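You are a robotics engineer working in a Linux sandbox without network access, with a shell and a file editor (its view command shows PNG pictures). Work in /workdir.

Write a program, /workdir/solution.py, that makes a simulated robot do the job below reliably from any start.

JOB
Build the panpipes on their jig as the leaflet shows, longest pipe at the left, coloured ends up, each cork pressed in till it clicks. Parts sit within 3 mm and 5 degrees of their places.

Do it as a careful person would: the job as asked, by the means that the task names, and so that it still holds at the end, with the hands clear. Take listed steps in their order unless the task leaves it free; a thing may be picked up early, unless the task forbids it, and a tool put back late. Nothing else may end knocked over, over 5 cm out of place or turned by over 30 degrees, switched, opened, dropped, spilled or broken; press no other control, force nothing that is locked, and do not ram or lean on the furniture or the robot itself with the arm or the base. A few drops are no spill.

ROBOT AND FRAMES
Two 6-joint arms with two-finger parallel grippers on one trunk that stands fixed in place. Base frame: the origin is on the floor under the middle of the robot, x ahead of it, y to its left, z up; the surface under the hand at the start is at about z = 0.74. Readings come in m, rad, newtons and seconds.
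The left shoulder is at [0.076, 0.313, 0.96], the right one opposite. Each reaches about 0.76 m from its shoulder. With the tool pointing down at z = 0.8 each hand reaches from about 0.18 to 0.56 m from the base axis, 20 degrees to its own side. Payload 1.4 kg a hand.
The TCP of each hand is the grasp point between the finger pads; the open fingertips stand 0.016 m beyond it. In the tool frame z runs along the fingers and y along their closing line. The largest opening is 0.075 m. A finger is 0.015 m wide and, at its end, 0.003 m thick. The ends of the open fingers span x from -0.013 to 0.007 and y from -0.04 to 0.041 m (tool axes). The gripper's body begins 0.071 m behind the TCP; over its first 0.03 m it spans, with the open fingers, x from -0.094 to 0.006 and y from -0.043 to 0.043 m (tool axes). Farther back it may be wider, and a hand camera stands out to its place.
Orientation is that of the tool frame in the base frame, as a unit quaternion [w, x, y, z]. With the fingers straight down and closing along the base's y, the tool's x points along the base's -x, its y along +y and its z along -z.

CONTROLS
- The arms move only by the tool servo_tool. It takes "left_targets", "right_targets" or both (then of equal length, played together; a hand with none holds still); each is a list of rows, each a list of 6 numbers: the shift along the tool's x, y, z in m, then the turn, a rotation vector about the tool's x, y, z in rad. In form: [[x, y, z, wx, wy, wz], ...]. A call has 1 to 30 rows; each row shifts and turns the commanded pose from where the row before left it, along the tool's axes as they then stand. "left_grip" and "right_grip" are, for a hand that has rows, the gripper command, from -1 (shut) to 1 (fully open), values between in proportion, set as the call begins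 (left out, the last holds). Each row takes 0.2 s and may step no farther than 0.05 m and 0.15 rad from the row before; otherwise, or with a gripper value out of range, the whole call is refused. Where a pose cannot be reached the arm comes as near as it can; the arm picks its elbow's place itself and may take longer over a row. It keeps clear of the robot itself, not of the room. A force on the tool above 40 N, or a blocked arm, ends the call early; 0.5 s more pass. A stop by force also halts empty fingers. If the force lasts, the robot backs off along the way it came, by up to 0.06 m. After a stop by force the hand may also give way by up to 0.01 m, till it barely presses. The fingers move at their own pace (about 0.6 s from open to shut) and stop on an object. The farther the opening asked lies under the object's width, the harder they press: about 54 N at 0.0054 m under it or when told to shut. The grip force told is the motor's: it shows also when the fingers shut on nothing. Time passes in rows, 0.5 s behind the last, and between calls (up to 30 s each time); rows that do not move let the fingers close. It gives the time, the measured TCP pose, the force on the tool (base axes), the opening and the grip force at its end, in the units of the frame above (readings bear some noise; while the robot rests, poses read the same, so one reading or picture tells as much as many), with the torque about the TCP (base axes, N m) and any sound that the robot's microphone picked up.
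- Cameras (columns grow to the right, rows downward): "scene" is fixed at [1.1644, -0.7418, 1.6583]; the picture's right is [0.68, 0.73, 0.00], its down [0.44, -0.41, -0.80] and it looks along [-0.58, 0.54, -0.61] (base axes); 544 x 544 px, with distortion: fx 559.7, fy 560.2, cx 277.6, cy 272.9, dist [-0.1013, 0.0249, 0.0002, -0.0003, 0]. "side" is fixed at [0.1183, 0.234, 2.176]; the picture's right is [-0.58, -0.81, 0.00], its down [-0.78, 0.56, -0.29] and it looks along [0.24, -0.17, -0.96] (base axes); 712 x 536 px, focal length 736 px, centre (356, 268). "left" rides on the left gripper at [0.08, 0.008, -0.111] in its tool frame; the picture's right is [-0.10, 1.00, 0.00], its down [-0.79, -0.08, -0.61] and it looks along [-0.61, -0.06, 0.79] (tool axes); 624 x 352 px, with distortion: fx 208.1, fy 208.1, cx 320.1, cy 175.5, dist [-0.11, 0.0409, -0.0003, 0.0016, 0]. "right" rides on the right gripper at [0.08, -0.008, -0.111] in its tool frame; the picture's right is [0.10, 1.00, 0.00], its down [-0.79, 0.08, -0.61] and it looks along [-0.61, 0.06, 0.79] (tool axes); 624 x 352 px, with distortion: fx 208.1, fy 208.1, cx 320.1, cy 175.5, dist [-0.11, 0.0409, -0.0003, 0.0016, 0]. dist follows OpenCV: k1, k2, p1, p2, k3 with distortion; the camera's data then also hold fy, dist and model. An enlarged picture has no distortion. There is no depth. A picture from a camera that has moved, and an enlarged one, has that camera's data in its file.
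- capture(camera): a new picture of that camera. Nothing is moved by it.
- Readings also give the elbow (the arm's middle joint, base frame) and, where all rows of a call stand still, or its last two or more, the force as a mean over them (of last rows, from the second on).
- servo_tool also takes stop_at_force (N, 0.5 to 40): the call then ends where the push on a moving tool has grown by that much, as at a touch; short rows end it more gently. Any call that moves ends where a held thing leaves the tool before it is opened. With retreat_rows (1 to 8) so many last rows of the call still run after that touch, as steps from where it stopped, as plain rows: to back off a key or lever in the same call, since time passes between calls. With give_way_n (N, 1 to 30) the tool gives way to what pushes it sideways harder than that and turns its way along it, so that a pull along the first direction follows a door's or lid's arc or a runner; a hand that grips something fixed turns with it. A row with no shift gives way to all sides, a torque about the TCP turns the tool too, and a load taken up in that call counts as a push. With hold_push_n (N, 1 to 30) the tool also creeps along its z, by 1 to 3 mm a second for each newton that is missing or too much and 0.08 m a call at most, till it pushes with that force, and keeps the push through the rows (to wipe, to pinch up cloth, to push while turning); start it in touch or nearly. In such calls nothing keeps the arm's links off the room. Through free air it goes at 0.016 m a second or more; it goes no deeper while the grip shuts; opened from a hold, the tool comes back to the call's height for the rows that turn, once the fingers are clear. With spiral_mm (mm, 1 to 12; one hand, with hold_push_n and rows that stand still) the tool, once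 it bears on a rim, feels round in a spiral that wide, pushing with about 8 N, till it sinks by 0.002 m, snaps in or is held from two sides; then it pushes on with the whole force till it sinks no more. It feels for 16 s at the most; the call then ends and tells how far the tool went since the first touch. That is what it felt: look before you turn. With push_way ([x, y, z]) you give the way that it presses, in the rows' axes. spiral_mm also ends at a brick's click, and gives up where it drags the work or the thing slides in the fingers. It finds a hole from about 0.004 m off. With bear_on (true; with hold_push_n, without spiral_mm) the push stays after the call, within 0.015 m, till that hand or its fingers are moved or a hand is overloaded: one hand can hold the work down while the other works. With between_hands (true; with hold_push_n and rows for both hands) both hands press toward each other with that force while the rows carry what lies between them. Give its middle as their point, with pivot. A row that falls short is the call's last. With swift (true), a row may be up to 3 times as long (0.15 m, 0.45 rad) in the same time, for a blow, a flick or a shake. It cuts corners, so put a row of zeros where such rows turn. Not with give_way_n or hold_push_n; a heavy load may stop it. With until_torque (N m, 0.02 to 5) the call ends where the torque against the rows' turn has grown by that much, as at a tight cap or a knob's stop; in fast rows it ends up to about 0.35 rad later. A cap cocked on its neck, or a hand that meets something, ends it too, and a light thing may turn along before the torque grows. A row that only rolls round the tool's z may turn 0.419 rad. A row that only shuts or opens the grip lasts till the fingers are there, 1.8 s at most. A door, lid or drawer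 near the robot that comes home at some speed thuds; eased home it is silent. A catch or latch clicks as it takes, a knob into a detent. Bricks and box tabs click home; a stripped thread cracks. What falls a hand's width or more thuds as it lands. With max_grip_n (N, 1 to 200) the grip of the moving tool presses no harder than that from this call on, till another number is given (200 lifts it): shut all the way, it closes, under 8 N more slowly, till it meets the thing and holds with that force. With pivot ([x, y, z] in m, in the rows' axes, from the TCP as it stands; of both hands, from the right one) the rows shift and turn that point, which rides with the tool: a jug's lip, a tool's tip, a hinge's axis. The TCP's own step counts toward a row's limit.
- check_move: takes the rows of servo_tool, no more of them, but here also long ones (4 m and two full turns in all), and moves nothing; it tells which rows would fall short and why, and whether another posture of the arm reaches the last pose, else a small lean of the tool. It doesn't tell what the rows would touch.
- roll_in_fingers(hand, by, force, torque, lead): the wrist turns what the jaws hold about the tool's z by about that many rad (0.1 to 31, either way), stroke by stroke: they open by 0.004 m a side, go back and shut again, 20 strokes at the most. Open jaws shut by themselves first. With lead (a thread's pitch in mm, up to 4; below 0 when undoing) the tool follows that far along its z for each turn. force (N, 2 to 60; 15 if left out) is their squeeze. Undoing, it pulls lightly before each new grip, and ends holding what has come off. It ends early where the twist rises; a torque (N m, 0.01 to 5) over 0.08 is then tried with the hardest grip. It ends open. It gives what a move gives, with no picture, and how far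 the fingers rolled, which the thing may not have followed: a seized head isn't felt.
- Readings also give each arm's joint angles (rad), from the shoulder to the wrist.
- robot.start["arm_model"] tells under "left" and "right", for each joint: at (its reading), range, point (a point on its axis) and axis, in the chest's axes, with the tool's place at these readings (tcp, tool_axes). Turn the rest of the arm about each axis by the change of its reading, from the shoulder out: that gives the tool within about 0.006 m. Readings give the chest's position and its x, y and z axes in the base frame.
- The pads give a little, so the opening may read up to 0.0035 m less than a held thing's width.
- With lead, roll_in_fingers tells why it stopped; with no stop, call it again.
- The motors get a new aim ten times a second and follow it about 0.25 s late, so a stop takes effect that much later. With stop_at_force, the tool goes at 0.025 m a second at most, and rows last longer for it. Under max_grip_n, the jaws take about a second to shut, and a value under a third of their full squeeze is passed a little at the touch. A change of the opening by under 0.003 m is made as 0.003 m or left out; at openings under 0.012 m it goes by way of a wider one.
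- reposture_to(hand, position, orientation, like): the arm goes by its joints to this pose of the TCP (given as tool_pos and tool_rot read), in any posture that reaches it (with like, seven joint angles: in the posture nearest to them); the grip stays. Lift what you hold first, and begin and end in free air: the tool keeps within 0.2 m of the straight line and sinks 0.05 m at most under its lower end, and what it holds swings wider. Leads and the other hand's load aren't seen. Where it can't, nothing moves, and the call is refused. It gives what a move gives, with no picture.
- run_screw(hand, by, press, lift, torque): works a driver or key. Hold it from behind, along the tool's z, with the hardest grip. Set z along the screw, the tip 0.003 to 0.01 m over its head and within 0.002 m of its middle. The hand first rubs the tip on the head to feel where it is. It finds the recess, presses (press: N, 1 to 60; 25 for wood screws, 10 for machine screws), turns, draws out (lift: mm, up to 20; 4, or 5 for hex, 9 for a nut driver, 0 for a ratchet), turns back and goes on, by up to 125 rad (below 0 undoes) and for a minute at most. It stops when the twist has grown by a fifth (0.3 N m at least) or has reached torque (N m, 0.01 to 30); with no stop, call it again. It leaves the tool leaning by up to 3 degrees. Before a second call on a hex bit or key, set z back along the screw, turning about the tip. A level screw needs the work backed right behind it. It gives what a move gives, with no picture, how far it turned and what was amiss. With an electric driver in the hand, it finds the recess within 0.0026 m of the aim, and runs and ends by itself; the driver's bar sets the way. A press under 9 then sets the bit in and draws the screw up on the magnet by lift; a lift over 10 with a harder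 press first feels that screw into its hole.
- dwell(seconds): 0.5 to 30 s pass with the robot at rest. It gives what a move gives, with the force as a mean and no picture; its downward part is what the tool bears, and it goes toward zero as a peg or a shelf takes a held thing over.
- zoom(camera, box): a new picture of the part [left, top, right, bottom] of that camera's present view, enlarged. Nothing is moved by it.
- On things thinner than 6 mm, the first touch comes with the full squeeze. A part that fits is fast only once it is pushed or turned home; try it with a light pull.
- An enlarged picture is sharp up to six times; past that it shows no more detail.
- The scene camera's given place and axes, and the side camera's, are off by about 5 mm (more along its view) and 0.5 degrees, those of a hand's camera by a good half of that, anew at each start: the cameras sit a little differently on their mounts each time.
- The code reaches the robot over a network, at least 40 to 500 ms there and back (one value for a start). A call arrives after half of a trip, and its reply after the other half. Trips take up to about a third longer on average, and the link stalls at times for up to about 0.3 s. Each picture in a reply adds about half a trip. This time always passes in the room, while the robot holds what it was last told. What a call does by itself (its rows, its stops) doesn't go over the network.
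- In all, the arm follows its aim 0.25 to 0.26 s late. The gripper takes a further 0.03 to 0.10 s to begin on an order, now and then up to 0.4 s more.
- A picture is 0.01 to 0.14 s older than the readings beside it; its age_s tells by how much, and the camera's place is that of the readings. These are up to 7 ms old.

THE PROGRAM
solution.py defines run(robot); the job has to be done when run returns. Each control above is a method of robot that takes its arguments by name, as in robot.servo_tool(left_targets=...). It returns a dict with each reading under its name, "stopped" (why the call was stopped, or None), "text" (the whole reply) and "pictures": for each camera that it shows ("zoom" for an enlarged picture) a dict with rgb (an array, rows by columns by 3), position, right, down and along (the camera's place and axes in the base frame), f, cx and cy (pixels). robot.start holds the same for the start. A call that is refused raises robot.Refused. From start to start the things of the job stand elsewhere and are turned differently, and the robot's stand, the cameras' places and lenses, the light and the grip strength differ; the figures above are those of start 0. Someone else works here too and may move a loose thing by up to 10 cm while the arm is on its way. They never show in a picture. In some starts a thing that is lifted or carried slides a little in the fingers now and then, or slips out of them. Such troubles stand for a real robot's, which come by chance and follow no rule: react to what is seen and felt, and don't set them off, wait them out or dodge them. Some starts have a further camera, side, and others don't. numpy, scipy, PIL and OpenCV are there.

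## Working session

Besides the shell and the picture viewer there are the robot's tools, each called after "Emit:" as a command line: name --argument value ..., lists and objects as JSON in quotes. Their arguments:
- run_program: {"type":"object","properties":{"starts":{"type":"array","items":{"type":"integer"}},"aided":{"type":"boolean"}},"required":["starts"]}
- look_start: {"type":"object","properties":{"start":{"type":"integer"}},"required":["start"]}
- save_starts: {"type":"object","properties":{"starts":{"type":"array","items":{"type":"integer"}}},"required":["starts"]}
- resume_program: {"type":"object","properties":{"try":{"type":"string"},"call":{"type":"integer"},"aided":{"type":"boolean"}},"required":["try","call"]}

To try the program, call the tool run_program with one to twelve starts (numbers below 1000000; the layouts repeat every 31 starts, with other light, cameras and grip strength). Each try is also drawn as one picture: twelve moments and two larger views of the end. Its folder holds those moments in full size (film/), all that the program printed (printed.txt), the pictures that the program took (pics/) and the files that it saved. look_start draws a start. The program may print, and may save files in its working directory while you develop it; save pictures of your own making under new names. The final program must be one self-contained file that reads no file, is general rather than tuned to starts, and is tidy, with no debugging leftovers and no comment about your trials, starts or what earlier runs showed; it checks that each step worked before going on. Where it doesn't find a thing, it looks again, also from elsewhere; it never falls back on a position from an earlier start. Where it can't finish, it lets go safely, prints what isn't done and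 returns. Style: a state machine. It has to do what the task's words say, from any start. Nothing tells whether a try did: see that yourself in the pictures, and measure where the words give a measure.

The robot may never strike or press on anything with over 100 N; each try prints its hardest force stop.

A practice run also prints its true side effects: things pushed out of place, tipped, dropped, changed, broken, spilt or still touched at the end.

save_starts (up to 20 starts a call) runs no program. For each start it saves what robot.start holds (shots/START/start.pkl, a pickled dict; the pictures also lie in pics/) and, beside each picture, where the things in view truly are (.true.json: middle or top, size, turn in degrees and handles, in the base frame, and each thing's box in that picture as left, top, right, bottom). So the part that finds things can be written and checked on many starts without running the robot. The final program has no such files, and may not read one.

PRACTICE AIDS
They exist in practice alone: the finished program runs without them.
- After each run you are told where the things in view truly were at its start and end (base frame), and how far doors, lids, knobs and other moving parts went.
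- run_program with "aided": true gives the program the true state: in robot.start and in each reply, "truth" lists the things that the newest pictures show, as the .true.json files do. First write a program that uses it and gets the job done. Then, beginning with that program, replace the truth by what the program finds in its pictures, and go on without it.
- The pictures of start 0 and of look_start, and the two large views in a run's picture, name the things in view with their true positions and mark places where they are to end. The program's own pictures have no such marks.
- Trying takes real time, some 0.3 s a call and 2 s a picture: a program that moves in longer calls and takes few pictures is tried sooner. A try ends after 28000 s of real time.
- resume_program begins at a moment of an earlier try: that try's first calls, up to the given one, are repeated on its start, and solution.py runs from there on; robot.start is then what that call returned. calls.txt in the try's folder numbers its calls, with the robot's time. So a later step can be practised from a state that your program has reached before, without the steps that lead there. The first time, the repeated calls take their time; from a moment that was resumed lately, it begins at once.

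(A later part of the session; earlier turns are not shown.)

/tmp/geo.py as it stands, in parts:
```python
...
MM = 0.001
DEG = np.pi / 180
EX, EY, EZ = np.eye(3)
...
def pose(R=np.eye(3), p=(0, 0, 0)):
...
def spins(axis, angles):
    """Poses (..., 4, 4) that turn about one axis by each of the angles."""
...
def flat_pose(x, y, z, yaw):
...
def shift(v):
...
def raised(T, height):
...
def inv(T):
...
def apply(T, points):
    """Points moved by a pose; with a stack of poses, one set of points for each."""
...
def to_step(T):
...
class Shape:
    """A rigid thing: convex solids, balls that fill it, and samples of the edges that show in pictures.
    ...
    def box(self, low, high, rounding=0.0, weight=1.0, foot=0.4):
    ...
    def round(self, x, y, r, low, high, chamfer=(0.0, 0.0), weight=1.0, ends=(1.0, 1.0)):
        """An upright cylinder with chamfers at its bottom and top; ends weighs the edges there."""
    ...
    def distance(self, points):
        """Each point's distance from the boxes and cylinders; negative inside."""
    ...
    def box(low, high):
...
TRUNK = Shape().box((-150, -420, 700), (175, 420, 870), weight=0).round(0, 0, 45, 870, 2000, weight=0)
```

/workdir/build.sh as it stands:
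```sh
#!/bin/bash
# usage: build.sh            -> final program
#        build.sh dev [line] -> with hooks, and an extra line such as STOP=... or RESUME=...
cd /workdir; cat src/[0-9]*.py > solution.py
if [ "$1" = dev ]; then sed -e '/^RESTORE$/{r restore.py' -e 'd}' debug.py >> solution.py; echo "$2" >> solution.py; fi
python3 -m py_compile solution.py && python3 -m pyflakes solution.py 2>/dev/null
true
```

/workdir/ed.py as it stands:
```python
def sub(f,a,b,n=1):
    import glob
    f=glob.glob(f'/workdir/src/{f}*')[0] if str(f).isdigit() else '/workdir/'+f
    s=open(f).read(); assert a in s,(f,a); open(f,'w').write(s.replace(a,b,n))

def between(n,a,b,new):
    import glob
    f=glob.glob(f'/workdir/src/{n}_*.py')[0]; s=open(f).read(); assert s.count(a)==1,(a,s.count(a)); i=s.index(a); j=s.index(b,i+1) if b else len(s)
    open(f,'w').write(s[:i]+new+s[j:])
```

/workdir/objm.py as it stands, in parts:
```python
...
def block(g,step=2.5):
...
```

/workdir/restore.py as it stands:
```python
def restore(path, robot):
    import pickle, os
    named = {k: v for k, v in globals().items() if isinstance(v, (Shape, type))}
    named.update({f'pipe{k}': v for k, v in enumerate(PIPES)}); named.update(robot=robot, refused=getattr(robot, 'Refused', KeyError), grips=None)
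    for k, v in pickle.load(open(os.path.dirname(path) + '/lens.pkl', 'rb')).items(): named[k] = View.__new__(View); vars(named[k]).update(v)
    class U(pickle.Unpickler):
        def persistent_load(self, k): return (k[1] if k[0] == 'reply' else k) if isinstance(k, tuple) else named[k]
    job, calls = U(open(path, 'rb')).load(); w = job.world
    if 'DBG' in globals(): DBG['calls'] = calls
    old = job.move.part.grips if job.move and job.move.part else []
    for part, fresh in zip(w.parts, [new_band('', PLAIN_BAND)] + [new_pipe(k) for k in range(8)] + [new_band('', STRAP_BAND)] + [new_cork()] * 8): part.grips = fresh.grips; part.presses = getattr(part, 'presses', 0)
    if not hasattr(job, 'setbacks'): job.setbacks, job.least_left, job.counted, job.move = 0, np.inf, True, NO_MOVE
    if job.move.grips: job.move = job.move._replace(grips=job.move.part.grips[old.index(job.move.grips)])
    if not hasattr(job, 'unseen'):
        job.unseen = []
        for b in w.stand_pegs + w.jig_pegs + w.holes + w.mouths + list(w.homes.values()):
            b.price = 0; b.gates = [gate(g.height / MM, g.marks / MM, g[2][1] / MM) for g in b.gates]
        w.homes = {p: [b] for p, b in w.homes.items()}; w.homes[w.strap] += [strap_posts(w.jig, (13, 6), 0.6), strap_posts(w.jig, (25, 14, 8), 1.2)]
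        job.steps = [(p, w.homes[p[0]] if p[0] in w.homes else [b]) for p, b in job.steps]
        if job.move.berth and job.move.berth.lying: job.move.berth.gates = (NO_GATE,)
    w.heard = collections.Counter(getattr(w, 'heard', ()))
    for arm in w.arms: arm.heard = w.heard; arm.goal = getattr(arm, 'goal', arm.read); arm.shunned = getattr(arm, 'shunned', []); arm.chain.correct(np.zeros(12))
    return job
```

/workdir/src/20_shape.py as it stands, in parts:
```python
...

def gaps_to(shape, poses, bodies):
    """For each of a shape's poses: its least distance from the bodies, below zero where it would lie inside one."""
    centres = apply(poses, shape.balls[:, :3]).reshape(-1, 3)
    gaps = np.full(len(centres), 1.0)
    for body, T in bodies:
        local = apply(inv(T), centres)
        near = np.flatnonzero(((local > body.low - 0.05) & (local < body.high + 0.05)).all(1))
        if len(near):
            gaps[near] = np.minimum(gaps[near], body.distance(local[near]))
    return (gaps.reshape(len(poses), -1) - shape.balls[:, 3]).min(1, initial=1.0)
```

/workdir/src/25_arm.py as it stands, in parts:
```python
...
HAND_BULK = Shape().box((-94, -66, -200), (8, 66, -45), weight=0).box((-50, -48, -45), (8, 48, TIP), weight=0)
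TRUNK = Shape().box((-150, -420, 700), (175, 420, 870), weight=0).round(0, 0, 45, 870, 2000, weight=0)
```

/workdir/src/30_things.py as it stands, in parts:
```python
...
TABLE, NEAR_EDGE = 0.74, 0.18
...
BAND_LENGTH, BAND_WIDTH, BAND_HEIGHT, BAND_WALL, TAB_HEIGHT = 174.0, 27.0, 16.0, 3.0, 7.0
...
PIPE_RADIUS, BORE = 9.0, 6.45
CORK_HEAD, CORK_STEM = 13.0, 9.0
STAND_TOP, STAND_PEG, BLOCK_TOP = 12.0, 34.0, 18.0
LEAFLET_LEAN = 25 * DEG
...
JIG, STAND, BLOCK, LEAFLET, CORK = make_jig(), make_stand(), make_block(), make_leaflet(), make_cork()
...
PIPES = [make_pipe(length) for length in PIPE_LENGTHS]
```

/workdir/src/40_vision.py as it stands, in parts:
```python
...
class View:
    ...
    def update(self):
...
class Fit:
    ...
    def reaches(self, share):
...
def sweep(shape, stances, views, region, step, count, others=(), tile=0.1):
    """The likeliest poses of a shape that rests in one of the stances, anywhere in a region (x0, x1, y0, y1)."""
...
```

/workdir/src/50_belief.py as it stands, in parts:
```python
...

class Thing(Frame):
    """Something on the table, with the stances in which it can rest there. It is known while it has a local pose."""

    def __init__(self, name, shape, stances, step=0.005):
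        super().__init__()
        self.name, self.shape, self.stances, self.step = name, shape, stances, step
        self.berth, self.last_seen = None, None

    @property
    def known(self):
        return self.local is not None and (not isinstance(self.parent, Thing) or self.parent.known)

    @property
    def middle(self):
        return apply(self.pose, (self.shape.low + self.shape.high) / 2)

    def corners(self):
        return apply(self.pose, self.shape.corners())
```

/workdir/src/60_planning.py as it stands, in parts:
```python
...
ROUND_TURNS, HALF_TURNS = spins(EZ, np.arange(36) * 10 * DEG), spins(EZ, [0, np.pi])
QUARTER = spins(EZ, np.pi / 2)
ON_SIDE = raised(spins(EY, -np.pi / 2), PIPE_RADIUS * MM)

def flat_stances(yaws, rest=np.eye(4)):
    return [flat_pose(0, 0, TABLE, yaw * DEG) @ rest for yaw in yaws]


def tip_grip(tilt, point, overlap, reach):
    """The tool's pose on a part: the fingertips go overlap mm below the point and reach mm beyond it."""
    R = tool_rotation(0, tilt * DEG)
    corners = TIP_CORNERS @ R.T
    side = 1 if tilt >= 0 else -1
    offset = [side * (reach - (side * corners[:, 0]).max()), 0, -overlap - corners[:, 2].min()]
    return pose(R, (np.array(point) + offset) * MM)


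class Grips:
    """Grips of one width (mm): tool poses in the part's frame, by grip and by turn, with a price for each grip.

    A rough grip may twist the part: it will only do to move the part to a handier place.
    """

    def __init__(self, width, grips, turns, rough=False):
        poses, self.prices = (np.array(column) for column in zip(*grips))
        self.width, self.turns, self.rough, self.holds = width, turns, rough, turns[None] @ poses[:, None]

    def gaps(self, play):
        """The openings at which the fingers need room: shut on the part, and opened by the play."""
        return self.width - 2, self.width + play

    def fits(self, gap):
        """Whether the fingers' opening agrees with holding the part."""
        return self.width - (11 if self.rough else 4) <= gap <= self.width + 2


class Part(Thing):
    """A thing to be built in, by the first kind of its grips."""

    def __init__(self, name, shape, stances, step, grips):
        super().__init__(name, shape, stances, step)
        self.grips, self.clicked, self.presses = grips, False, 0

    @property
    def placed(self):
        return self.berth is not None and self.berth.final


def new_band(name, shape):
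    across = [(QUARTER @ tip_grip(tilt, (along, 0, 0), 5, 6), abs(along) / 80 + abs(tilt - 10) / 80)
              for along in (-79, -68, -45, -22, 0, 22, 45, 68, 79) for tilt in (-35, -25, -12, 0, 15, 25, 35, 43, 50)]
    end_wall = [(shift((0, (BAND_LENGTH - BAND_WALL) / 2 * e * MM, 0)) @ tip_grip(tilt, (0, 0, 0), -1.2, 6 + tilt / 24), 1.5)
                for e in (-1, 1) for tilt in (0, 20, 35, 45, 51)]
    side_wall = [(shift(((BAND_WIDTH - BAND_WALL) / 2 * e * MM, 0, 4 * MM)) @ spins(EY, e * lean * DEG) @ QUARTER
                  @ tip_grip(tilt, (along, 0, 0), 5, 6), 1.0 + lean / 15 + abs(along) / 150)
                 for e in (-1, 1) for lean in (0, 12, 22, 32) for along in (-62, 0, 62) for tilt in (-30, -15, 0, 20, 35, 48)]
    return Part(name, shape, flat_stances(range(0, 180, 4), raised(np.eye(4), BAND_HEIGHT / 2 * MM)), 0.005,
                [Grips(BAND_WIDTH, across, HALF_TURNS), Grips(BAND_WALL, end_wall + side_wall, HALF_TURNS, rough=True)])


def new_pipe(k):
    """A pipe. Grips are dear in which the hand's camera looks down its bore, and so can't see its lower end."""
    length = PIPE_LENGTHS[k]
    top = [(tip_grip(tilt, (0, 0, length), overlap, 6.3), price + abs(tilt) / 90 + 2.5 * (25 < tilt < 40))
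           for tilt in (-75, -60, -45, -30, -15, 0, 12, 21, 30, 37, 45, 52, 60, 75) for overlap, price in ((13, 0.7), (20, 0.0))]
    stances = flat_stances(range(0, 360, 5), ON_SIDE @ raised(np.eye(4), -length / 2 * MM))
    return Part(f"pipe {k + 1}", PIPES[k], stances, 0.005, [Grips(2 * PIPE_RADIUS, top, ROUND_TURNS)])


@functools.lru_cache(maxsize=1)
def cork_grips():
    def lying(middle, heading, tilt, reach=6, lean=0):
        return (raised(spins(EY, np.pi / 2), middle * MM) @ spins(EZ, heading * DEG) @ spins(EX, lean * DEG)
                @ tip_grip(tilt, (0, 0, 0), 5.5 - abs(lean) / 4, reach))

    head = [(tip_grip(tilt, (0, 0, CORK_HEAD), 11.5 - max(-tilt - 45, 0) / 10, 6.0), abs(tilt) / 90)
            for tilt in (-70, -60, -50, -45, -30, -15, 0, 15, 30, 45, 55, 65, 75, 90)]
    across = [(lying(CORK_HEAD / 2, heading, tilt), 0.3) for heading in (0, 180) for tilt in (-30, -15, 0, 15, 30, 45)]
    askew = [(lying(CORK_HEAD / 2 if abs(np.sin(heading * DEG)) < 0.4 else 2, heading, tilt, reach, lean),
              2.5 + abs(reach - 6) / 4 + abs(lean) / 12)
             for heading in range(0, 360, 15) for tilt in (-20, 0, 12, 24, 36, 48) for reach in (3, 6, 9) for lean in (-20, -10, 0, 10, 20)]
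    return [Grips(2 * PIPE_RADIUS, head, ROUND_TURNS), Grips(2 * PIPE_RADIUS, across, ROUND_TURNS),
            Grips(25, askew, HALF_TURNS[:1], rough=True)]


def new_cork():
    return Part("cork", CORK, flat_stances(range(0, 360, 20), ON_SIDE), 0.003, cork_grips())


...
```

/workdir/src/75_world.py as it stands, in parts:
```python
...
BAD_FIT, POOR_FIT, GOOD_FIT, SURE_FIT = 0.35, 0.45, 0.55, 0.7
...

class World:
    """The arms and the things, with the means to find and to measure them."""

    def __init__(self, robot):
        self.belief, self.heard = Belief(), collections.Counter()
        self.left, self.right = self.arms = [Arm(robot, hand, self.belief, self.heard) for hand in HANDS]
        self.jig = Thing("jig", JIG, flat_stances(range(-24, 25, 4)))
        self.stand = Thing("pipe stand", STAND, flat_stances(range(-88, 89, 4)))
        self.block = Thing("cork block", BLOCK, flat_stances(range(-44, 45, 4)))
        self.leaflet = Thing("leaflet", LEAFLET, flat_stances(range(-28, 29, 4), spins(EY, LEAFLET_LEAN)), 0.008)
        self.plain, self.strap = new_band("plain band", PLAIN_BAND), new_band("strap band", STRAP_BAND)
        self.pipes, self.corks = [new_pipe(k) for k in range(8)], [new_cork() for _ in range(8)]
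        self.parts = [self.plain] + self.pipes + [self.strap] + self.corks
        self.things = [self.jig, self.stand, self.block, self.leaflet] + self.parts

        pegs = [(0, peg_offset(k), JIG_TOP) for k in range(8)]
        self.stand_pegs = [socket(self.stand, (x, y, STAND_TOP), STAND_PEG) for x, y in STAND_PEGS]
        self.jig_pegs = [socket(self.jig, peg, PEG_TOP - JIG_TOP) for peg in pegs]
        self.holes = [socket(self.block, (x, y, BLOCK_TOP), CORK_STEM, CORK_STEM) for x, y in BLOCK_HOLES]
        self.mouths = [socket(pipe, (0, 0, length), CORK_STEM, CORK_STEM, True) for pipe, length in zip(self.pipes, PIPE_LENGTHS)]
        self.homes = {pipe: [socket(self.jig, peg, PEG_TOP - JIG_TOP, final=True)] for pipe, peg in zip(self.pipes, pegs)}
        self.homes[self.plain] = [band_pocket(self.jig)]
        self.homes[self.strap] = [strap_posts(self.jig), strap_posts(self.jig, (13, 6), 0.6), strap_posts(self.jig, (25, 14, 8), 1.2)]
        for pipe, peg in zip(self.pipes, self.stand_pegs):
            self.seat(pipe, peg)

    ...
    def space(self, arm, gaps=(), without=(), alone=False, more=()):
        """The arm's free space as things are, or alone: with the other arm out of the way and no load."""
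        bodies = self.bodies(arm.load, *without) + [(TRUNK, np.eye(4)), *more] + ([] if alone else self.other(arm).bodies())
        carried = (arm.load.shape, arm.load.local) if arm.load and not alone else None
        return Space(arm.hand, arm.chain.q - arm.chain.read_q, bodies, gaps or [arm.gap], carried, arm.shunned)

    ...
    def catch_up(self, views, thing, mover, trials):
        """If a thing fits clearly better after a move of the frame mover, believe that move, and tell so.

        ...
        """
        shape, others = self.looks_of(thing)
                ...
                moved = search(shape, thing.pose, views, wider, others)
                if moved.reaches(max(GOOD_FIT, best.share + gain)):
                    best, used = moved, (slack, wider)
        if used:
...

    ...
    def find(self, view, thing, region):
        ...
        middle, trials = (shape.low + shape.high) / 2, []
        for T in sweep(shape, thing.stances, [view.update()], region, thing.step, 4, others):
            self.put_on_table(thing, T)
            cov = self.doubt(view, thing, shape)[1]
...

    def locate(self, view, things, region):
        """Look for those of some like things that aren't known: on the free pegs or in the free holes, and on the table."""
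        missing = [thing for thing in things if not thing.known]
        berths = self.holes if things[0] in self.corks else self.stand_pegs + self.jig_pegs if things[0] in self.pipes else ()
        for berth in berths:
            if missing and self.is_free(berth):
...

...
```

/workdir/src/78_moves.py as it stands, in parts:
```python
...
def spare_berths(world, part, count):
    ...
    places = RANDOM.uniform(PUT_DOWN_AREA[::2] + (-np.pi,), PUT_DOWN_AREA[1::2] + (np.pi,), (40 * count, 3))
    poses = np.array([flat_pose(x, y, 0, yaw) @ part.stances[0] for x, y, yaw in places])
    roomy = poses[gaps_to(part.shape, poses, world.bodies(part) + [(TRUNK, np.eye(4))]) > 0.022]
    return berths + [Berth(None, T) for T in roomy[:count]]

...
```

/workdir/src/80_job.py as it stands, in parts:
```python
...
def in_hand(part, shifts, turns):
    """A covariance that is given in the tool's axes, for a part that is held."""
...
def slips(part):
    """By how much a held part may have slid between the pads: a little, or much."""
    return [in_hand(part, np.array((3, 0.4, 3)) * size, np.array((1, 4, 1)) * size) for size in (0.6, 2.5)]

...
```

View /workdir/v/a.png

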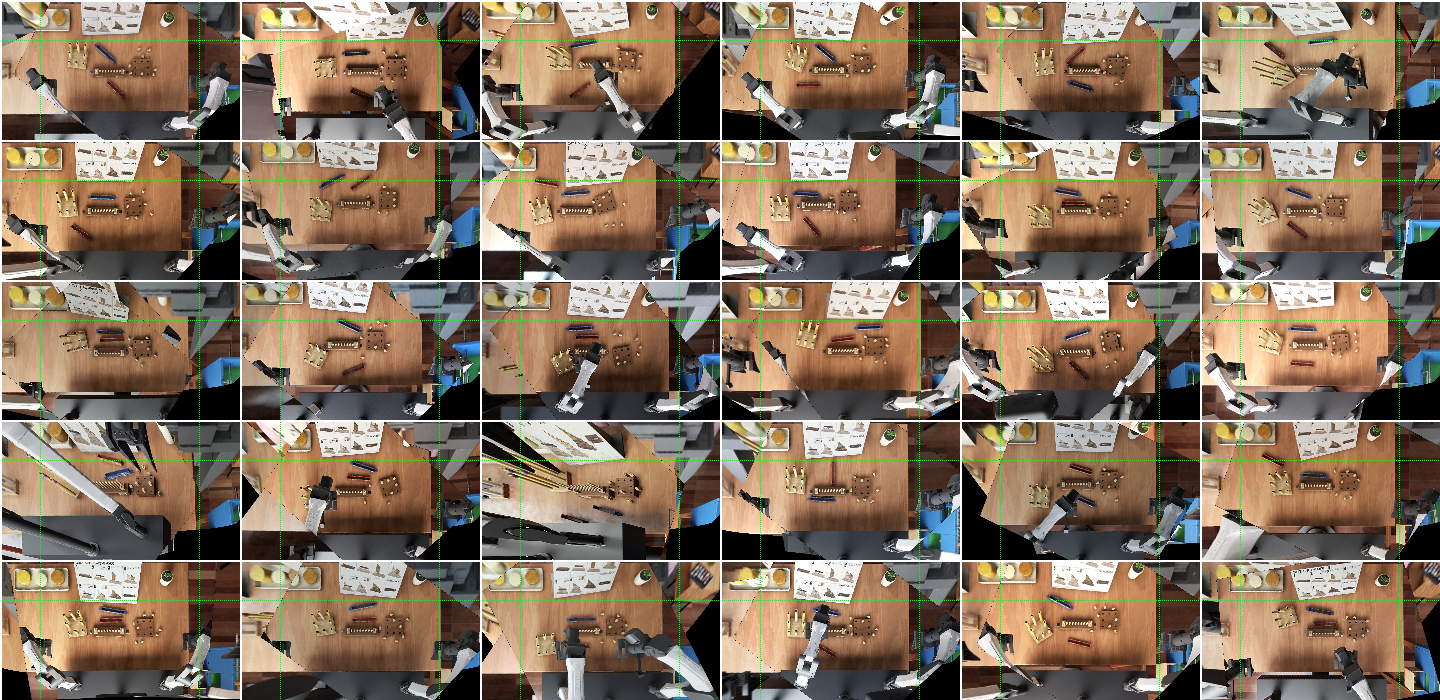

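```bash
cd /workdir; python3 - <<'E'
from ed import *
# fence
sub(25,'''.round(0, 0, 45, 870, 2000, weight=0)
''','''.round(0, 0, 45, 870, 2000, weight=0)
# The arms keep within a fence round the work area: what stands in the room beyond it is not looked at.
FENCE = [Shape().box(low, high, weight=0) for low, high in
         (((-500, -900, 0), (900, -575, 2000)), ((-500, 680, 0), (900, 900, 2000)), ((790, -900, 0), (1200, 900, 2000)))]
FIXED_BODIES = [(shape, np.eye(4)) for shape in [TRUNK] + FENCE]
''')
sub(75,'[(TRUNK, np.eye(4)), *more]','FIXED_BODIES + list(more)')
sub(78,'[(TRUNK, np.eye(4))]','FIXED_BODIES')
# per-ball gaps
between(20,'def gaps_to(',None,'''def ball_gaps(shape, poses, bodies):
    """For each of a shape's poses and each of its balls: the distance from the bodies, below zero inside one."""
    centres = apply(poses, shape.balls[:, :3]).reshape(-1, 3)
    gaps = np.full(len(centres), 1.0)
    for body, T in bodies:
        local = apply(inv(T), centres)
        near = np.flatnonzero(((local > body.low - 0.05) & (local < body.high + 0.05)).all(1))
        if len(near):
            gaps[near] = np.minimum(gaps[near], body.distance(local[near]))
    return gaps.reshape(len(poses), -1) - shape.balls[:, 3]


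def gaps_to(shape, poses, bodies):
    return ball_gaps(shape, poses, bodies).min(1, initial=1.0)
''')
# rests
between(50,'class Thing(Frame):','    @property\n    def known','''class Thing(Frame):
    """Something on the table, which is known while it has a local pose.

    It is looked for on a grid of this step, at the yaws (degrees), in the first of its rests; once lost, in all of them.
    """

    def __init__(self, name, shape, yaws, rests=(np.eye(4),), step=0.005):
        super().__init__()
        self.name, self.shape, self.yaws, self.rests, self.step = name, shape, yaws, rests, step
        self.berth, self.last_seen = None, None

    def stances(self):
        """Lists of the poses in which to look for it, one list for each rest."""
        rests = self.rests[:1] if self.last_seen is None else self.rests
        return [[flat_pose(0, 0, TABLE, yaw * DEG) @ rest for yaw in self.yaws] for rest in rests]

''')
between(60,'def flat_stances(','def tip_grip(','''def propped(rest, length):
    """A long thing's rest, about its middle and along y, with one end or the other up on something."""
    return [raised(spins(EX, e * np.arcsin(height / length)) @ rest, height / 2 * MM) for e in (-1, 1) for height in (16, 30)]


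def on_plates(*rests):
    """These rests on the table, on the pipe stand and on the cork block."""
    return [raised(rest, height * MM) for rest in rests for height in (0, STAND_TOP, BLOCK_TOP)]


''')
sub(60,'''class Grips:''','''def lying_grip(middle, heading, tilt, reach=6, lean=0):
    """The tool's pose on a round part that lies on its side, at middle mm along its axis."""
    return (raised(spins(EY, np.pi / 2), middle * MM) @ spins(EZ, heading * DEG) @ spins(EX, lean * DEG)
            @ tip_grip(tilt, (0, 0, 0), 5.5 - abs(lean) / 4, reach))


class Grips:''')
between(60,'    def lying(middle,','    head = [','')
sub(60,'across = [(lying(CORK_HEAD / 2, heading, tilt), 0.3) for heading in (0, 180) for tilt in (-30, -15, 0, 15, 30, 45)]',
 '''across = [(lying_grip(CORK_HEAD / 2, heading, tilt), 0.3) for heading in (0, 180) for tilt in (-30, -15, 0, 15, 30, 45)]
    across += [(spins(EX, np.pi) @ tip_grip(tilt, (0, 0, 0), 9.5, 6.0), 1.0) for tilt in (-25, 0, 25, 45)]''')
sub(60,'askew = [(lying(CORK','askew = [(lying_grip(CORK')
sub(60,'''    def __init__(self, name, shape, stances, step, grips):
        super().__init__(name, shape, stances, step)''','''    def __init__(self, name, shape, yaws, rests, step, grips):
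        super().__init__(name, shape, yaws, rests, step)''')
sub(60,'''    return Part(name, shape, flat_stances(range(0, 180, 4), raised(np.eye(4), BAND_HEIGHT / 2 * MM)), 0.005,
''','''    flat, on_side = shift(EZ * BAND_HEIGHT / 2 * MM), raised(spins(EY, [np.pi / 2, -np.pi / 2]), BAND_WIDTH / 2 * MM)
    return Part(name, shape, range(0, 180, 4), [flat, *on_side, *propped(flat, BAND_LENGTH)], 0.005,
''')
between(60,'    stances = flat_stances(range(0, 360, 5)','\n\n@functools','''    side = [(lying_grip(share * length, heading, tilt), 1.0 + abs(share - 0.5))
            for share in (0.12, 0.3, 0.5, 0.7, 0.88) for heading in (0, 180) for tilt in (-25, 0, 25, 45)]
    lying = QUARTER @ ON_SIDE @ shift(-EZ * length / 2 * MM)
    return Part(f"pipe {k + 1}", PIPES[k], range(0, 360, 5), on_plates(lying, np.eye(4)) + propped(lying, length), 0.005,
                [Grips(2 * PIPE_RADIUS, top, ROUND_TURNS), Grips(2 * PIPE_RADIUS, side, ROUND_TURNS)])
''')
sub(60,'''    return Part("cork", CORK, flat_stances(range(0, 360, 20), ON_SIDE), 0.003, cork_grips())''','''    rests = on_plates(ON_SIDE, raised(spins(EX, np.pi), CORK_HEAD * MM)) + [shift(EZ * CORK_STEM * MM)]
    return Part("cork", CORK, range(0, 360, 20), rests, 0.003, cork_grips())''')
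sub(75,'flat_stances(range(-24, 25, 4))','range(-24, 25, 4)')
sub(75,'flat_stances(range(-88, 89, 4))','range(-88, 89, 4)')
sub(75,'flat_stances(range(-44, 45, 4))','range(-44, 45, 4)')
sub(75,'flat_stances(range(-28, 29, 4), spins(EY, LEAFLET_LEAN))','range(-28, 29, 4), [spins(EY, LEAFLET_LEAN)]')
sub(78,'flat_pose(x, y, 0, yaw) @ part.stances[0]','flat_pose(x, y, TABLE, yaw) @ part.rests[0]')
sub(75,'''        for T in sweep(shape, thing.stances, [view.update()], region, thing.step, 4, others):
''','''        poses = [T for stances in thing.stances() for T in sweep(shape, stances, [view.update()], region, thing.step, 4, others)]
        for T in (T for T in poses if thing not in self.parts or is_borne(shape, T, others)):
''')
sub(75,'''class World:''','''def is_borne(shape, T, bodies):
    """Whether the table or the bodies bear a shape under its middle, or on both sides of it."""
    centres = apply(T, shape.balls[:, :3])
    gaps = np.minimum(ball_gaps(shape, raised(T, -0.002)[None], bodies)[0], centres[:, 2] - shape.balls[:, 3] - TABLE)
    feet = (centres - centres.mean(0))[gaps < 0.002, :2]
    return (feet @ feet.T).min(initial=1.0) < 0.01 ** 2


class World:''')
sub(75,'''        """Look for those of some like things that aren't known: on the free pegs or in the free holes, and on the table."""
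        missing = [thing for thing in things if not thing.known]
        berths = self.holes if things[0] in self.corks else self.stand_pegs + self.jig_pegs if things[0] in self.pipes else ()
        for berth in berths:''','''        """Look for those of some like things that aren't known: in their free berths, and on the table."""
        missing = [thing for thing in things if not thing.known]
        berths = (self.holes if things[0] in self.corks else self.stand_pegs + self.jig_pegs if things[0] in self.pipes
                  else self.homes.get(things[0], [])[:1])
        for berth in berths:''')
# implausible slips
sub(75,'''                if moved.reaches(max(GOOD_FIT, best.share + gain)):
                    best, used = moved, (slack, wider)''','''                step = to_step(inv(thing.pose) @ moved.pose)
                likely = mover is not thing or step @ np.linalg.solve(wider, step) < 4 ** 2
                if likely and moved.reaches(max(GOOD_FIT, best.share + gain)):
                    best, used = moved, (slack, wider)''')
sub(80,'''    return [in_hand(part, np.array((3, 0.4, 3)) * size, np.array((1, 4, 1)) * size) for size in (0.6, 2.5)]''',
'''    most = 3.7 if part.shape is CORK else 7.5
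    return [in_hand(part, (1.8, 0.25, 1.8), (0.6, 2.4, 0.6)), in_hand(part, (most, 1, most), (2.5, 10, 2.5))]''')
sub('restore.py','part.grips = fresh.grips;','part.grips, part.yaws, part.rests = fresh.grips, fresh.yaws, fresh.rests;')
sub('restore.py','    w.heard = collections','''    for t, yaws in ((w.jig, range(-24, 25, 4)), (w.stand, range(-88, 89, 4)), (w.block, range(-44, 45, 4))): t.yaws, t.rests = yaws, [np.eye(4)]
    for t in w.things: vars(t).pop('stances', None)
    w.heard = collections''')
E
grep -n "stances" src/* | grep -v "^src/40\|^src/78" ; ./build.sh dev "$(cat drophook.py)
_drop(['plain band', 'pipe 4', 'pipe 2'])
STOP=lambda job: job.world.pipes[1].placed and job.state == 'choose' or DBG['calls'] > 420"
```

```text
src/50_belief.py:122:    def stances(self):
src/75_world.py:184:        poses = [T for stances in thing.stances() for T in sweep(shape, stances, [view.update()], region, thing.step, 4, others)]
```

Emit:
run_program --starts '[19,21,24,25,26,27]'

```text
start 19: the program ran to its end; ended at 900 s after 432 calls; force stops 0; side effects: pp pipe1 is still touched; picture: runs/035_start19/film.png
truly, at the start (base frame, m): plain band middle [0.569, 0.024, 0.748], turned -95.0 degrees; strap band middle [0.651, -0.016, 0.748], turned -108.0 degrees; cane pipe middle [0.472, 0.356, 0.838], turned -89.0 degrees; cane pipe middle [0.474, 0.304, 0.829], turned -89.0 degrees; cane pipe middle [0.471, 0.408, 0.821], turned -89.0 degrees; cane pipe middle [0.419, 0.407, 0.81], turned -89.0 degrees; cane pipe middle [0.422, 0.303, 0.804], turned -89.0 degrees; cane pipe middle [0.368, 0.354, 0.797], turned -89.0 degrees; cane pipe middle [0.37, 0.302, 0.792], turned -89.0 degrees; cane pipe middle [0.367, 0.406, 0.788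], turned -89.0 degrees; tuning cork middle [0.388, -0.026, 0.749], turned 10.0 degrees; tuning cork middle [0.457, -0.218, 0.76], turned -73.0 degrees; tuning cork middle [0.382, -0.199, 0.749], turned -25.0 degrees; tuning cork middle [0.51, -0.062, 0.749], turned -156.0 degrees; tuning cork middle [0.515, -0.249, 0.76], turned -73.0 degrees; tuning cork middle [0.533, -0.146, 0.76], turned -73.0 degrees
truly, at the end (base frame, m): plain band middle [0.46, 0.08, 0.778], turned -90.0 degrees; strap band middle [0.651, -0.016, 0.748], turned -108.0 degrees; cane pipe middle [0.473, 0.356, 0.838], turned -86.0 degrees; cane pipe middle [0.46, 0.07, 0.837], turned 57.0 degrees; cane pipe middle [0.46, 0.112, 0.829], turned -120.0 degrees; cane pipe middle [0.46, 0.091, 0.819], turned -89.0 degrees; cane pipe middle [0.422, 0.303, 0.804], turned -89.0 degrees; cane pipe middle [0.369, 0.354, 0.797], turned -89.0 degrees; cane pipe middle [0.37, 0.302, 0.792], turned -89.0 degrees; cane pipe middle [0.367, 0.406, 0.788], turned -89.0 degrees; tuning cork middle [0.413, -0.014, 0.753], turned -47.0 degrees; tuning cork middle [0.457, -0.218, 0.76], turned -73.0 degrees; tuning cork middle [0.382, -0.199, 0.749], turned -25.0 degrees; tuning cork middle [0.51, -0.062, 0.749], turned -156.0 degrees; tuning cork middle [0.515, -0.249, 0.76], turned -73.0 degrees; tuning cork middle [0.533, -0.146, 0.76], turned -73.0 degrees
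calls 432 real 1054s cpu 131s mem 231/378 open 15 clicked 0 unseen []
36 carry: test drop plain band
38 search plain band
111 carry: test drop pipe 4
113 search pipe 4
134 insert: the left arm does not get where it is sent
140 insert: the left arm does not get where it is sent
141 set_aside: there is no place to put the pipe 4 down
147 insert: the left arm does not get where it is sent
246 carry: test drop pipe 2
248 search pipe 2
254 approach: the pipe 2 is not where it was
254 search pipe 2
303 insert: the pipe 2 is not seen over its place
309 carry: the pipe 2 is not seen over its place

start 21: the program ran to its end; ended at 431 s after 185 calls; force stops 0; side effects: none; picture: runs/035_start21/film.png
truly, at the start (base frame, m): plain band middle [0.602, 0.05, 0.748], turned -180.0 degrees; strap band middle [0.4, 0.137, 0.748], turned -94.0 degrees; cane pipe middle [0.571, 0.323, 0.838], turned -95.0 degrees; cane pipe middle [0.567, 0.271, 0.829], turned -95.0 degrees; cane pipe middle [0.576, 0.375, 0.821], turned -95.0 degrees; cane pipe middle [0.525, 0.38, 0.81], turned -95.0 degrees; cane pipe middle [0.515, 0.276, 0.804], turned -95.0 degrees; cane pipe middle [0.468, 0.333, 0.797], turned -95.0 degrees; cane pipe middle [0.463, 0.281, 0.792], turned -95.0 degrees; cane pipe middle [0.473, 0.385, 0.788], turned -95.0 degrees; tuning cork middle [0.393, -0.138, 0.749], turned 33.0 degrees; tuning cork middle [0.401, -0.184, 0.749], turned 79.0 degrees; tuning cork middle [0.383, -0.239, 0.749], turned 141.0 degrees; tuning cork middle [0.471, -0.085, 0.749], turned -117.0 degrees; tuning cork middle [0.467, -0.28, 0.749], turned 102.0 degrees; tuning cork middle [0.567, -0.109, 0.749], turned 77.0 degrees
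truly, at the end (base frame, m): plain band middle [0.59, 0.1, 0.753], turned 98.0 degrees; strap band middle [0.4, 0.137, 0.748], turned -94.0 degrees; cane pipe middle [0.571, 0.323, 0.838], turned -95.0 degrees; cane pipe middle [0.567, 0.271, 0.829], turned -95.0 degrees; cane pipe middle [0.576, 0.375, 0.821], turned -95.0 degrees; cane pipe middle [0.525, 0.38, 0.81], turned -95.0 degrees; cane pipe middle [0.515, 0.276, 0.804], turned -95.0 degrees; cane pipe middle [0.468, 0.333, 0.797], turned -95.0 degrees; cane pipe middle [0.463, 0.281, 0.792], turned -95.0 degrees; cane pipe middle [0.473, 0.385, 0.788], turned -95.0 degrees; tuning cork middle [0.393, -0.138, 0.749], turned 33.0 degrees; tuning cork middle [0.401, -0.184, 0.749], turned 79.0 degrees; tuning cork middle [0.383, -0.239, 0.749], turned 141.0 degrees; tuning cork middle [0.471, -0.085, 0.749], turned -117.0 degrees; tuning cork middle [0.467, -0.28, 0.749], turned 102.0 degrees; tuning cork middle [0.567, -0.109, 0.749], turned 77.0 degrees
calls 185 real 420s cpu 69s mem 198/548 open 18 clicked 0 unseen []
32 carry: test drop plain band
34 search plain band
36 choose: no hand can take the plain band
51 grasp: the right arm does not get where it is sent
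67 grasp: the left arm does not get where it is sent
82 grasp: the left arm does not get where it is sent
98 grasp: the right arm does not get where it is sent
112 grasp: the left arm does not get where it is sent
127 grasp: the left arm does not get where it is sent
139 approach: the right arm does not get where it is sent
151 approach: the right arm does not get where it is sent
167 grasp: the right arm does not get where it is sent
180 approach: the right arm does not get where it is sent

start 24: the program ran to its end; ended at 955 s after 422 calls; force stops 0; side effects: pp pipe1 is still touched; picture: runs/035_start24/film.png
truly, at the start (base frame, m): plain band middle [0.545, 0.064, 0.748], turned -90.0 degrees; strap band middle [0.617, 0.048, 0.748], turned 81.0 degrees; cane pipe middle [0.548, 0.327, 0.838], turned -82.0 degrees; cane pipe middle [0.555, 0.276, 0.829], turned -82.0 degrees; cane pipe middle [0.54, 0.379, 0.821], turned -82.0 degrees; cane pipe middle [0.489, 0.372, 0.81], turned -82.0 degrees; cane pipe middle [0.503, 0.269, 0.804], turned -82.0 degrees; cane pipe middle [0.445, 0.313, 0.797], turned -82.0 degrees; cane pipe middle [0.452, 0.261, 0.792], turned -82.0 degrees; cane pipe middle [0.437, 0.364, 0.788], turned -82.0 degrees; tuning cork middle [0.378, -0.121, 0.749], turned 45.0 degrees; tuning cork middle [0.384, -0.168, 0.749], turned -49.0 degrees; tuning cork middle [0.432, -0.281, 0.749], turned -115.0 degrees; tuning cork middle [0.484, -0.136, 0.76], turned -88.0 degrees; tuning cork middle [0.47, -0.304, 0.749], turned -122.0 degrees; tuning cork middle [0.52, -0.106, 0.749], turned 91.0 degrees
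truly, at the end (base frame, m): plain band middle [0.459, 0.083, 0.777], turned -90.0 degrees; strap band middle [0.617, 0.048, 0.748], turned 81.0 degrees; cane pipe middle [0.548, 0.327, 0.838], turned -82.0 degrees; cane pipe middle [0.46, 0.069, 0.838], turned 91.0 degrees; cane pipe middle [0.46, 0.112, 0.829], turned 180.0 degrees; cane pipe middle [0.46, 0.09, 0.819], turned 104.0 degrees; cane pipe middle [0.504, 0.268, 0.804], turned -82.0 degrees; cane pipe middle [0.445, 0.313, 0.797], turned -82.0 degrees; cane pipe middle [0.452, 0.261, 0.792], turned -82.0 degrees; cane pipe middle [0.438, 0.364, 0.788], turned -82.0 degrees; tuning cork middle [0.378, -0.121, 0.749], turned 45.0 degrees; tuning cork middle [0.384, -0.168, 0.749], turned -49.0 degrees; tuning cork middle [0.432, -0.281, 0.749], turned -115.0 degrees; tuning cork middle [0.484, -0.136, 0.76], turned -88.0 degrees; tuning cork middle [0.47, -0.304, 0.749], turned -122.0 degrees; tuning cork middle [0.52, -0.106, 0.749], turned 91.0 degrees
calls 422 real 1087s cpu 138s mem 218/502 open 15 clicked 0 unseen []
29 carry: test drop plain band
31 search plain band
56 carry: test drop pipe 4
58 search pipe 4
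63 approach: the fingers have no room at the pipe 4
91 insert: the pipe 4 sticks on its way down
110 insert: the pipe 4 sticks on its way down
129 insert: the pipe 4 sticks on its way down
149 insert: the pipe 4 sticks on its way down
168 insert: the pipe 4 sticks on its way down
190 insert: the pipe 4 sticks on its way down
306 carry: test drop pipe 2
308 search pipe 2
315 approach: the pipe 2 is not where it was

start 25: the program ran to its end; ended at 893 s after 345 calls; force stops 1, the hardest at 49 N; side effects: none; picture: runs/035_start25/film.png
truly, at the start (base frame, m): plain band middle [0.545, -0.038, 0.748], turned -88.0 degrees; strap band middle [0.645, -0.031, 0.748], turned 101.0 degrees; cane pipe middle [0.554, 0.26, 0.838], turned -80.0 degrees; cane pipe middle [0.563, 0.209, 0.829], turned -80.0 degrees; cane pipe middle [0.545, 0.311, 0.821], turned -80.0 degrees; cane pipe middle [0.494, 0.302, 0.81], turned -80.0 degrees; cane pipe middle [0.512, 0.2, 0.804], turned -80.0 degrees; cane pipe middle [0.452, 0.242, 0.797], turned -80.0 degrees; cane pipe middle [0.461, 0.191, 0.792], turned -80.0 degrees; cane pipe middle [0.443, 0.293, 0.788], turned -80.0 degrees; tuning cork middle [0.406, -0.19, 0.749], turned 91.0 degrees; tuning cork middle [0.386, -0.282, 0.749], turned -89.0 degrees; tuning cork middle [0.422, -0.333, 0.749], turned -79.0 degrees; tuning cork middle [0.482, -0.161, 0.749], turned 87.0 degrees; tuning cork middle [0.49, -0.307, 0.76], turned -90.0 degrees; tuning cork middle [0.584, -0.244, 0.749], turned -89.0 degrees
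truly, at the end (base frame, m): plain band middle [0.46, -0.021, 0.778], turned -90.0 degrees; strap band middle [0.645, -0.031, 0.748], turned 101.0 degrees; cane pipe middle [0.569, 0.239, 0.838], turned -66.0 degrees; cane pipe middle [0.412, 0.03, 0.777], turned -52.0 degrees; cane pipe middle [0.46, 0.011, 0.829], turned -160.0 degrees; cane pipe middle [0.46, -0.01, 0.819], turned -79.0 degrees; cane pipe middle [0.539, 0.172, 0.804], turned -83.0 degrees; cane pipe middle [0.472, 0.201, 0.797], turned -73.0 degrees; cane pipe middle [0.491, 0.153, 0.792], turned -79.0 degrees; cane pipe middle [0.453, 0.249, 0.788], turned -88.0 degrees; tuning cork middle [0.406, -0.19, 0.749], turned 91.0 degrees; tuning cork middle [0.386, -0.282, 0.749], turned -89.0 degrees; tuning cork middle [0.422, -0.333, 0.749], turned -79.0 degrees; tuning cork middle [0.482, -0.161, 0.749], turned 87.0 degrees; tuning cork middle [0.49, -0.307, 0.76], turned -90.0 degrees; tuning cork middle [0.584, -0.244, 0.749], turned -89.0 degrees
calls 345 real 1002s cpu 272s mem 177/303 open 15 clicked 0 unseen []
32 carry: test drop plain band
34 search plain band
87 approach: the pipe stand is not where it was
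87 search pipe stand
107 carry: test drop pipe 4
109 search pipe 4
113 approach: the fingers have no room at the pipe 4
122 grasp: the left arm was stopped: stopped in row 3 (left hand): the force on the tool passed its l
131 approach: the pipe 4 lies the other way round
134 approach: the pipe 4 lies the other way round
248 carry: test drop pipe 2
250 search pipe 2
254 approach: the pipe 2 is not where it was
254 search pipe 2

start 26: the program ran to its end; ended at 536 s after 275 calls; force stops 0; side effects: none; picture: runs/035_start26/film.png
truly, at the start (base frame, m): plain band middle [0.36, 0.169, 0.748], turned -100.0 degrees; strap band middle [0.55, 0.141, 0.748], turned 92.0 degrees; cane pipe middle [0.408, 0.415, 0.838], turned -83.0 degrees; cane pipe middle [0.415, 0.363, 0.829], turned -83.0 degrees; cane pipe middle [0.402, 0.467, 0.821], turned -83.0 degrees; cane pipe middle [0.35, 0.46, 0.81], turned -83.0 degrees; cane pipe middle [0.363, 0.357, 0.804], turned -83.0 degrees; cane pipe middle [0.305, 0.402, 0.797], turned -83.0 degrees; cane pipe middle [0.311, 0.351, 0.792], turned -83.0 degrees; cane pipe middle [0.299, 0.454, 0.788], turned -83.0 degrees; tuning cork middle [0.378, -0.009, 0.749], turned -103.0 degrees; tuning cork middle [0.387, -0.102, 0.749], turned 42.0 degrees; tuning cork middle [0.443, -0.157, 0.76], turned -90.0 degrees; tuning cork middle [0.49, -0.063, 0.76], turned -90.0 degrees; tuning cork middle [0.506, -0.19, 0.749], turned -58.0 degrees; tuning cork middle [0.589, -0.012, 0.749], turned 98.0 degrees
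truly, at the end (base frame, m): plain band middle [0.46, 0.13, 0.778], turned -90.0 degrees; strap band middle [0.55, 0.141, 0.748], turned 92.0 degrees; cane pipe middle [0.408, 0.415, 0.838], turned -83.0 degrees; cane pipe middle [0.46, 0.183, 0.837], turned -113.0 degrees; cane pipe middle [0.46, 0.161, 0.829], turned -162.0 degrees; cane pipe middle [0.46, 0.14, 0.819], turned -157.0 degrees; cane pipe middle [0.363, 0.357, 0.804], turned -83.0 degrees; cane pipe middle [0.305, 0.402, 0.797], turned -83.0 degrees; cane pipe middle [0.311, 0.351, 0.792], turned -83.0 degrees; cane pipe middle [0.299, 0.454, 0.788], turned -83.0 degrees; tuning cork middle [0.378, -0.009, 0.749], turned -103.0 degrees; tuning cork middle [0.387, -0.102, 0.749], turned 42.0 degrees; tuning cork middle [0.443, -0.157, 0.76], turned -90.0 degrees; tuning cork middle [0.49, -0.063, 0.76], turned -90.0 degrees; tuning cork middle [0.506, -0.19, 0.749], turned -58.0 degrees; tuning cork middle [0.589, -0.012, 0.749], turned 98.0 degrees
calls 275 real 593s cpu 87s mem 214/491 open 14 clicked 0 unseen []
30 carry: test drop plain band
32 search plain band
113 carry: test drop pipe 4
115 search pipe 4
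119 approach: the pipe 4 is not where it was
120 search pipe 4
212 carry: test drop pipe 2
214 search pipe 2
239 approach: the pipe 2 lies the other way round

start 27: the program ran to its end; ended at 581 s after 278 calls; force stops 0; side effects: none; picture: runs/035_start27/film.png
truly, at the start (base frame, m): plain band middle [0.319, 0.11, 0.748], turned 60.0 degrees; strap band middle [0.611, 0.102, 0.748], turned -103.0 degrees; cane pipe middle [0.543, 0.33, 0.838], turned -91.0 degrees; cane pipe middle [0.543, 0.278, 0.829], turned -91.0 degrees; cane pipe middle [0.544, 0.382, 0.821], turned -91.0 degrees; cane pipe middle [0.492, 0.383, 0.81], turned -91.0 degrees; cane pipe middle [0.491, 0.279, 0.804], turned -91.0 degrees; cane pipe middle [0.439, 0.332, 0.797], turned -91.0 degrees; cane pipe middle [0.439, 0.28, 0.792], turned -91.0 degrees; cane pipe middle [0.44, 0.384, 0.788], turned -91.0 degrees; tuning cork middle [0.446, -0.082, 0.749], turned -17.0 degrees; tuning cork middle [0.385, -0.176, 0.749], turned 28.0 degrees; tuning cork middle [0.443, -0.246, 0.749], turned 4.0 degrees; tuning cork middle [0.51, -0.075, 0.749], turned 61.0 degrees; tuning cork middle [0.482, -0.269, 0.749], turned -115.0 degrees; tuning cork middle [0.559, -0.076, 0.749], turned -175.0 degrees
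truly, at the end (base frame, m): plain band middle [0.46, 0.08, 0.778], turned -90.0 degrees; strap band middle [0.611, 0.102, 0.748], turned -103.0 degrees; cane pipe middle [0.543, 0.33, 0.838], turned -91.0 degrees; cane pipe middle [0.46, 0.132, 0.837], turned 21.0 degrees; cane pipe middle [0.46, 0.111, 0.829], turned 175.0 degrees; cane pipe middle [0.46, 0.09, 0.819], turned 62.0 degrees; cane pipe middle [0.491, 0.279, 0.804], turned -91.0 degrees; cane pipe middle [0.439, 0.332, 0.797], turned -91.0 degrees; cane pipe middle [0.439, 0.28, 0.792], turned -91.0 degrees; cane pipe middle [0.44, 0.384, 0.788], turned -91.0 degrees; tuning cork middle [0.446, -0.082, 0.749], turned -17.0 degrees; tuning cork middle [0.385, -0.176, 0.749], turned 28.0 degrees; tuning cork middle [0.443, -0.246, 0.749], turned 4.0 degrees; tuning cork middle [0.51, -0.075, 0.749], turned 61.0 degrees; tuning cork middle [0.482, -0.269, 0.749], turned -115.0 degrees; tuning cork middle [0.559, -0.076, 0.749], turned -175.0 degrees
calls 278 real 621s cpu 86s mem 218/317 open 14 clicked 0 unseen []
29 carry: test drop plain band
31 search plain band
99 carry: test drop pipe 4
101 search pipe 4
194 carry: test drop pipe 2
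196 search pipe 2
211 grasp: the left arm was stopped: stopped in row 1 (left hand): the held thing left the tool; the 
222 approach: the pipe 2 lies the other way round
```

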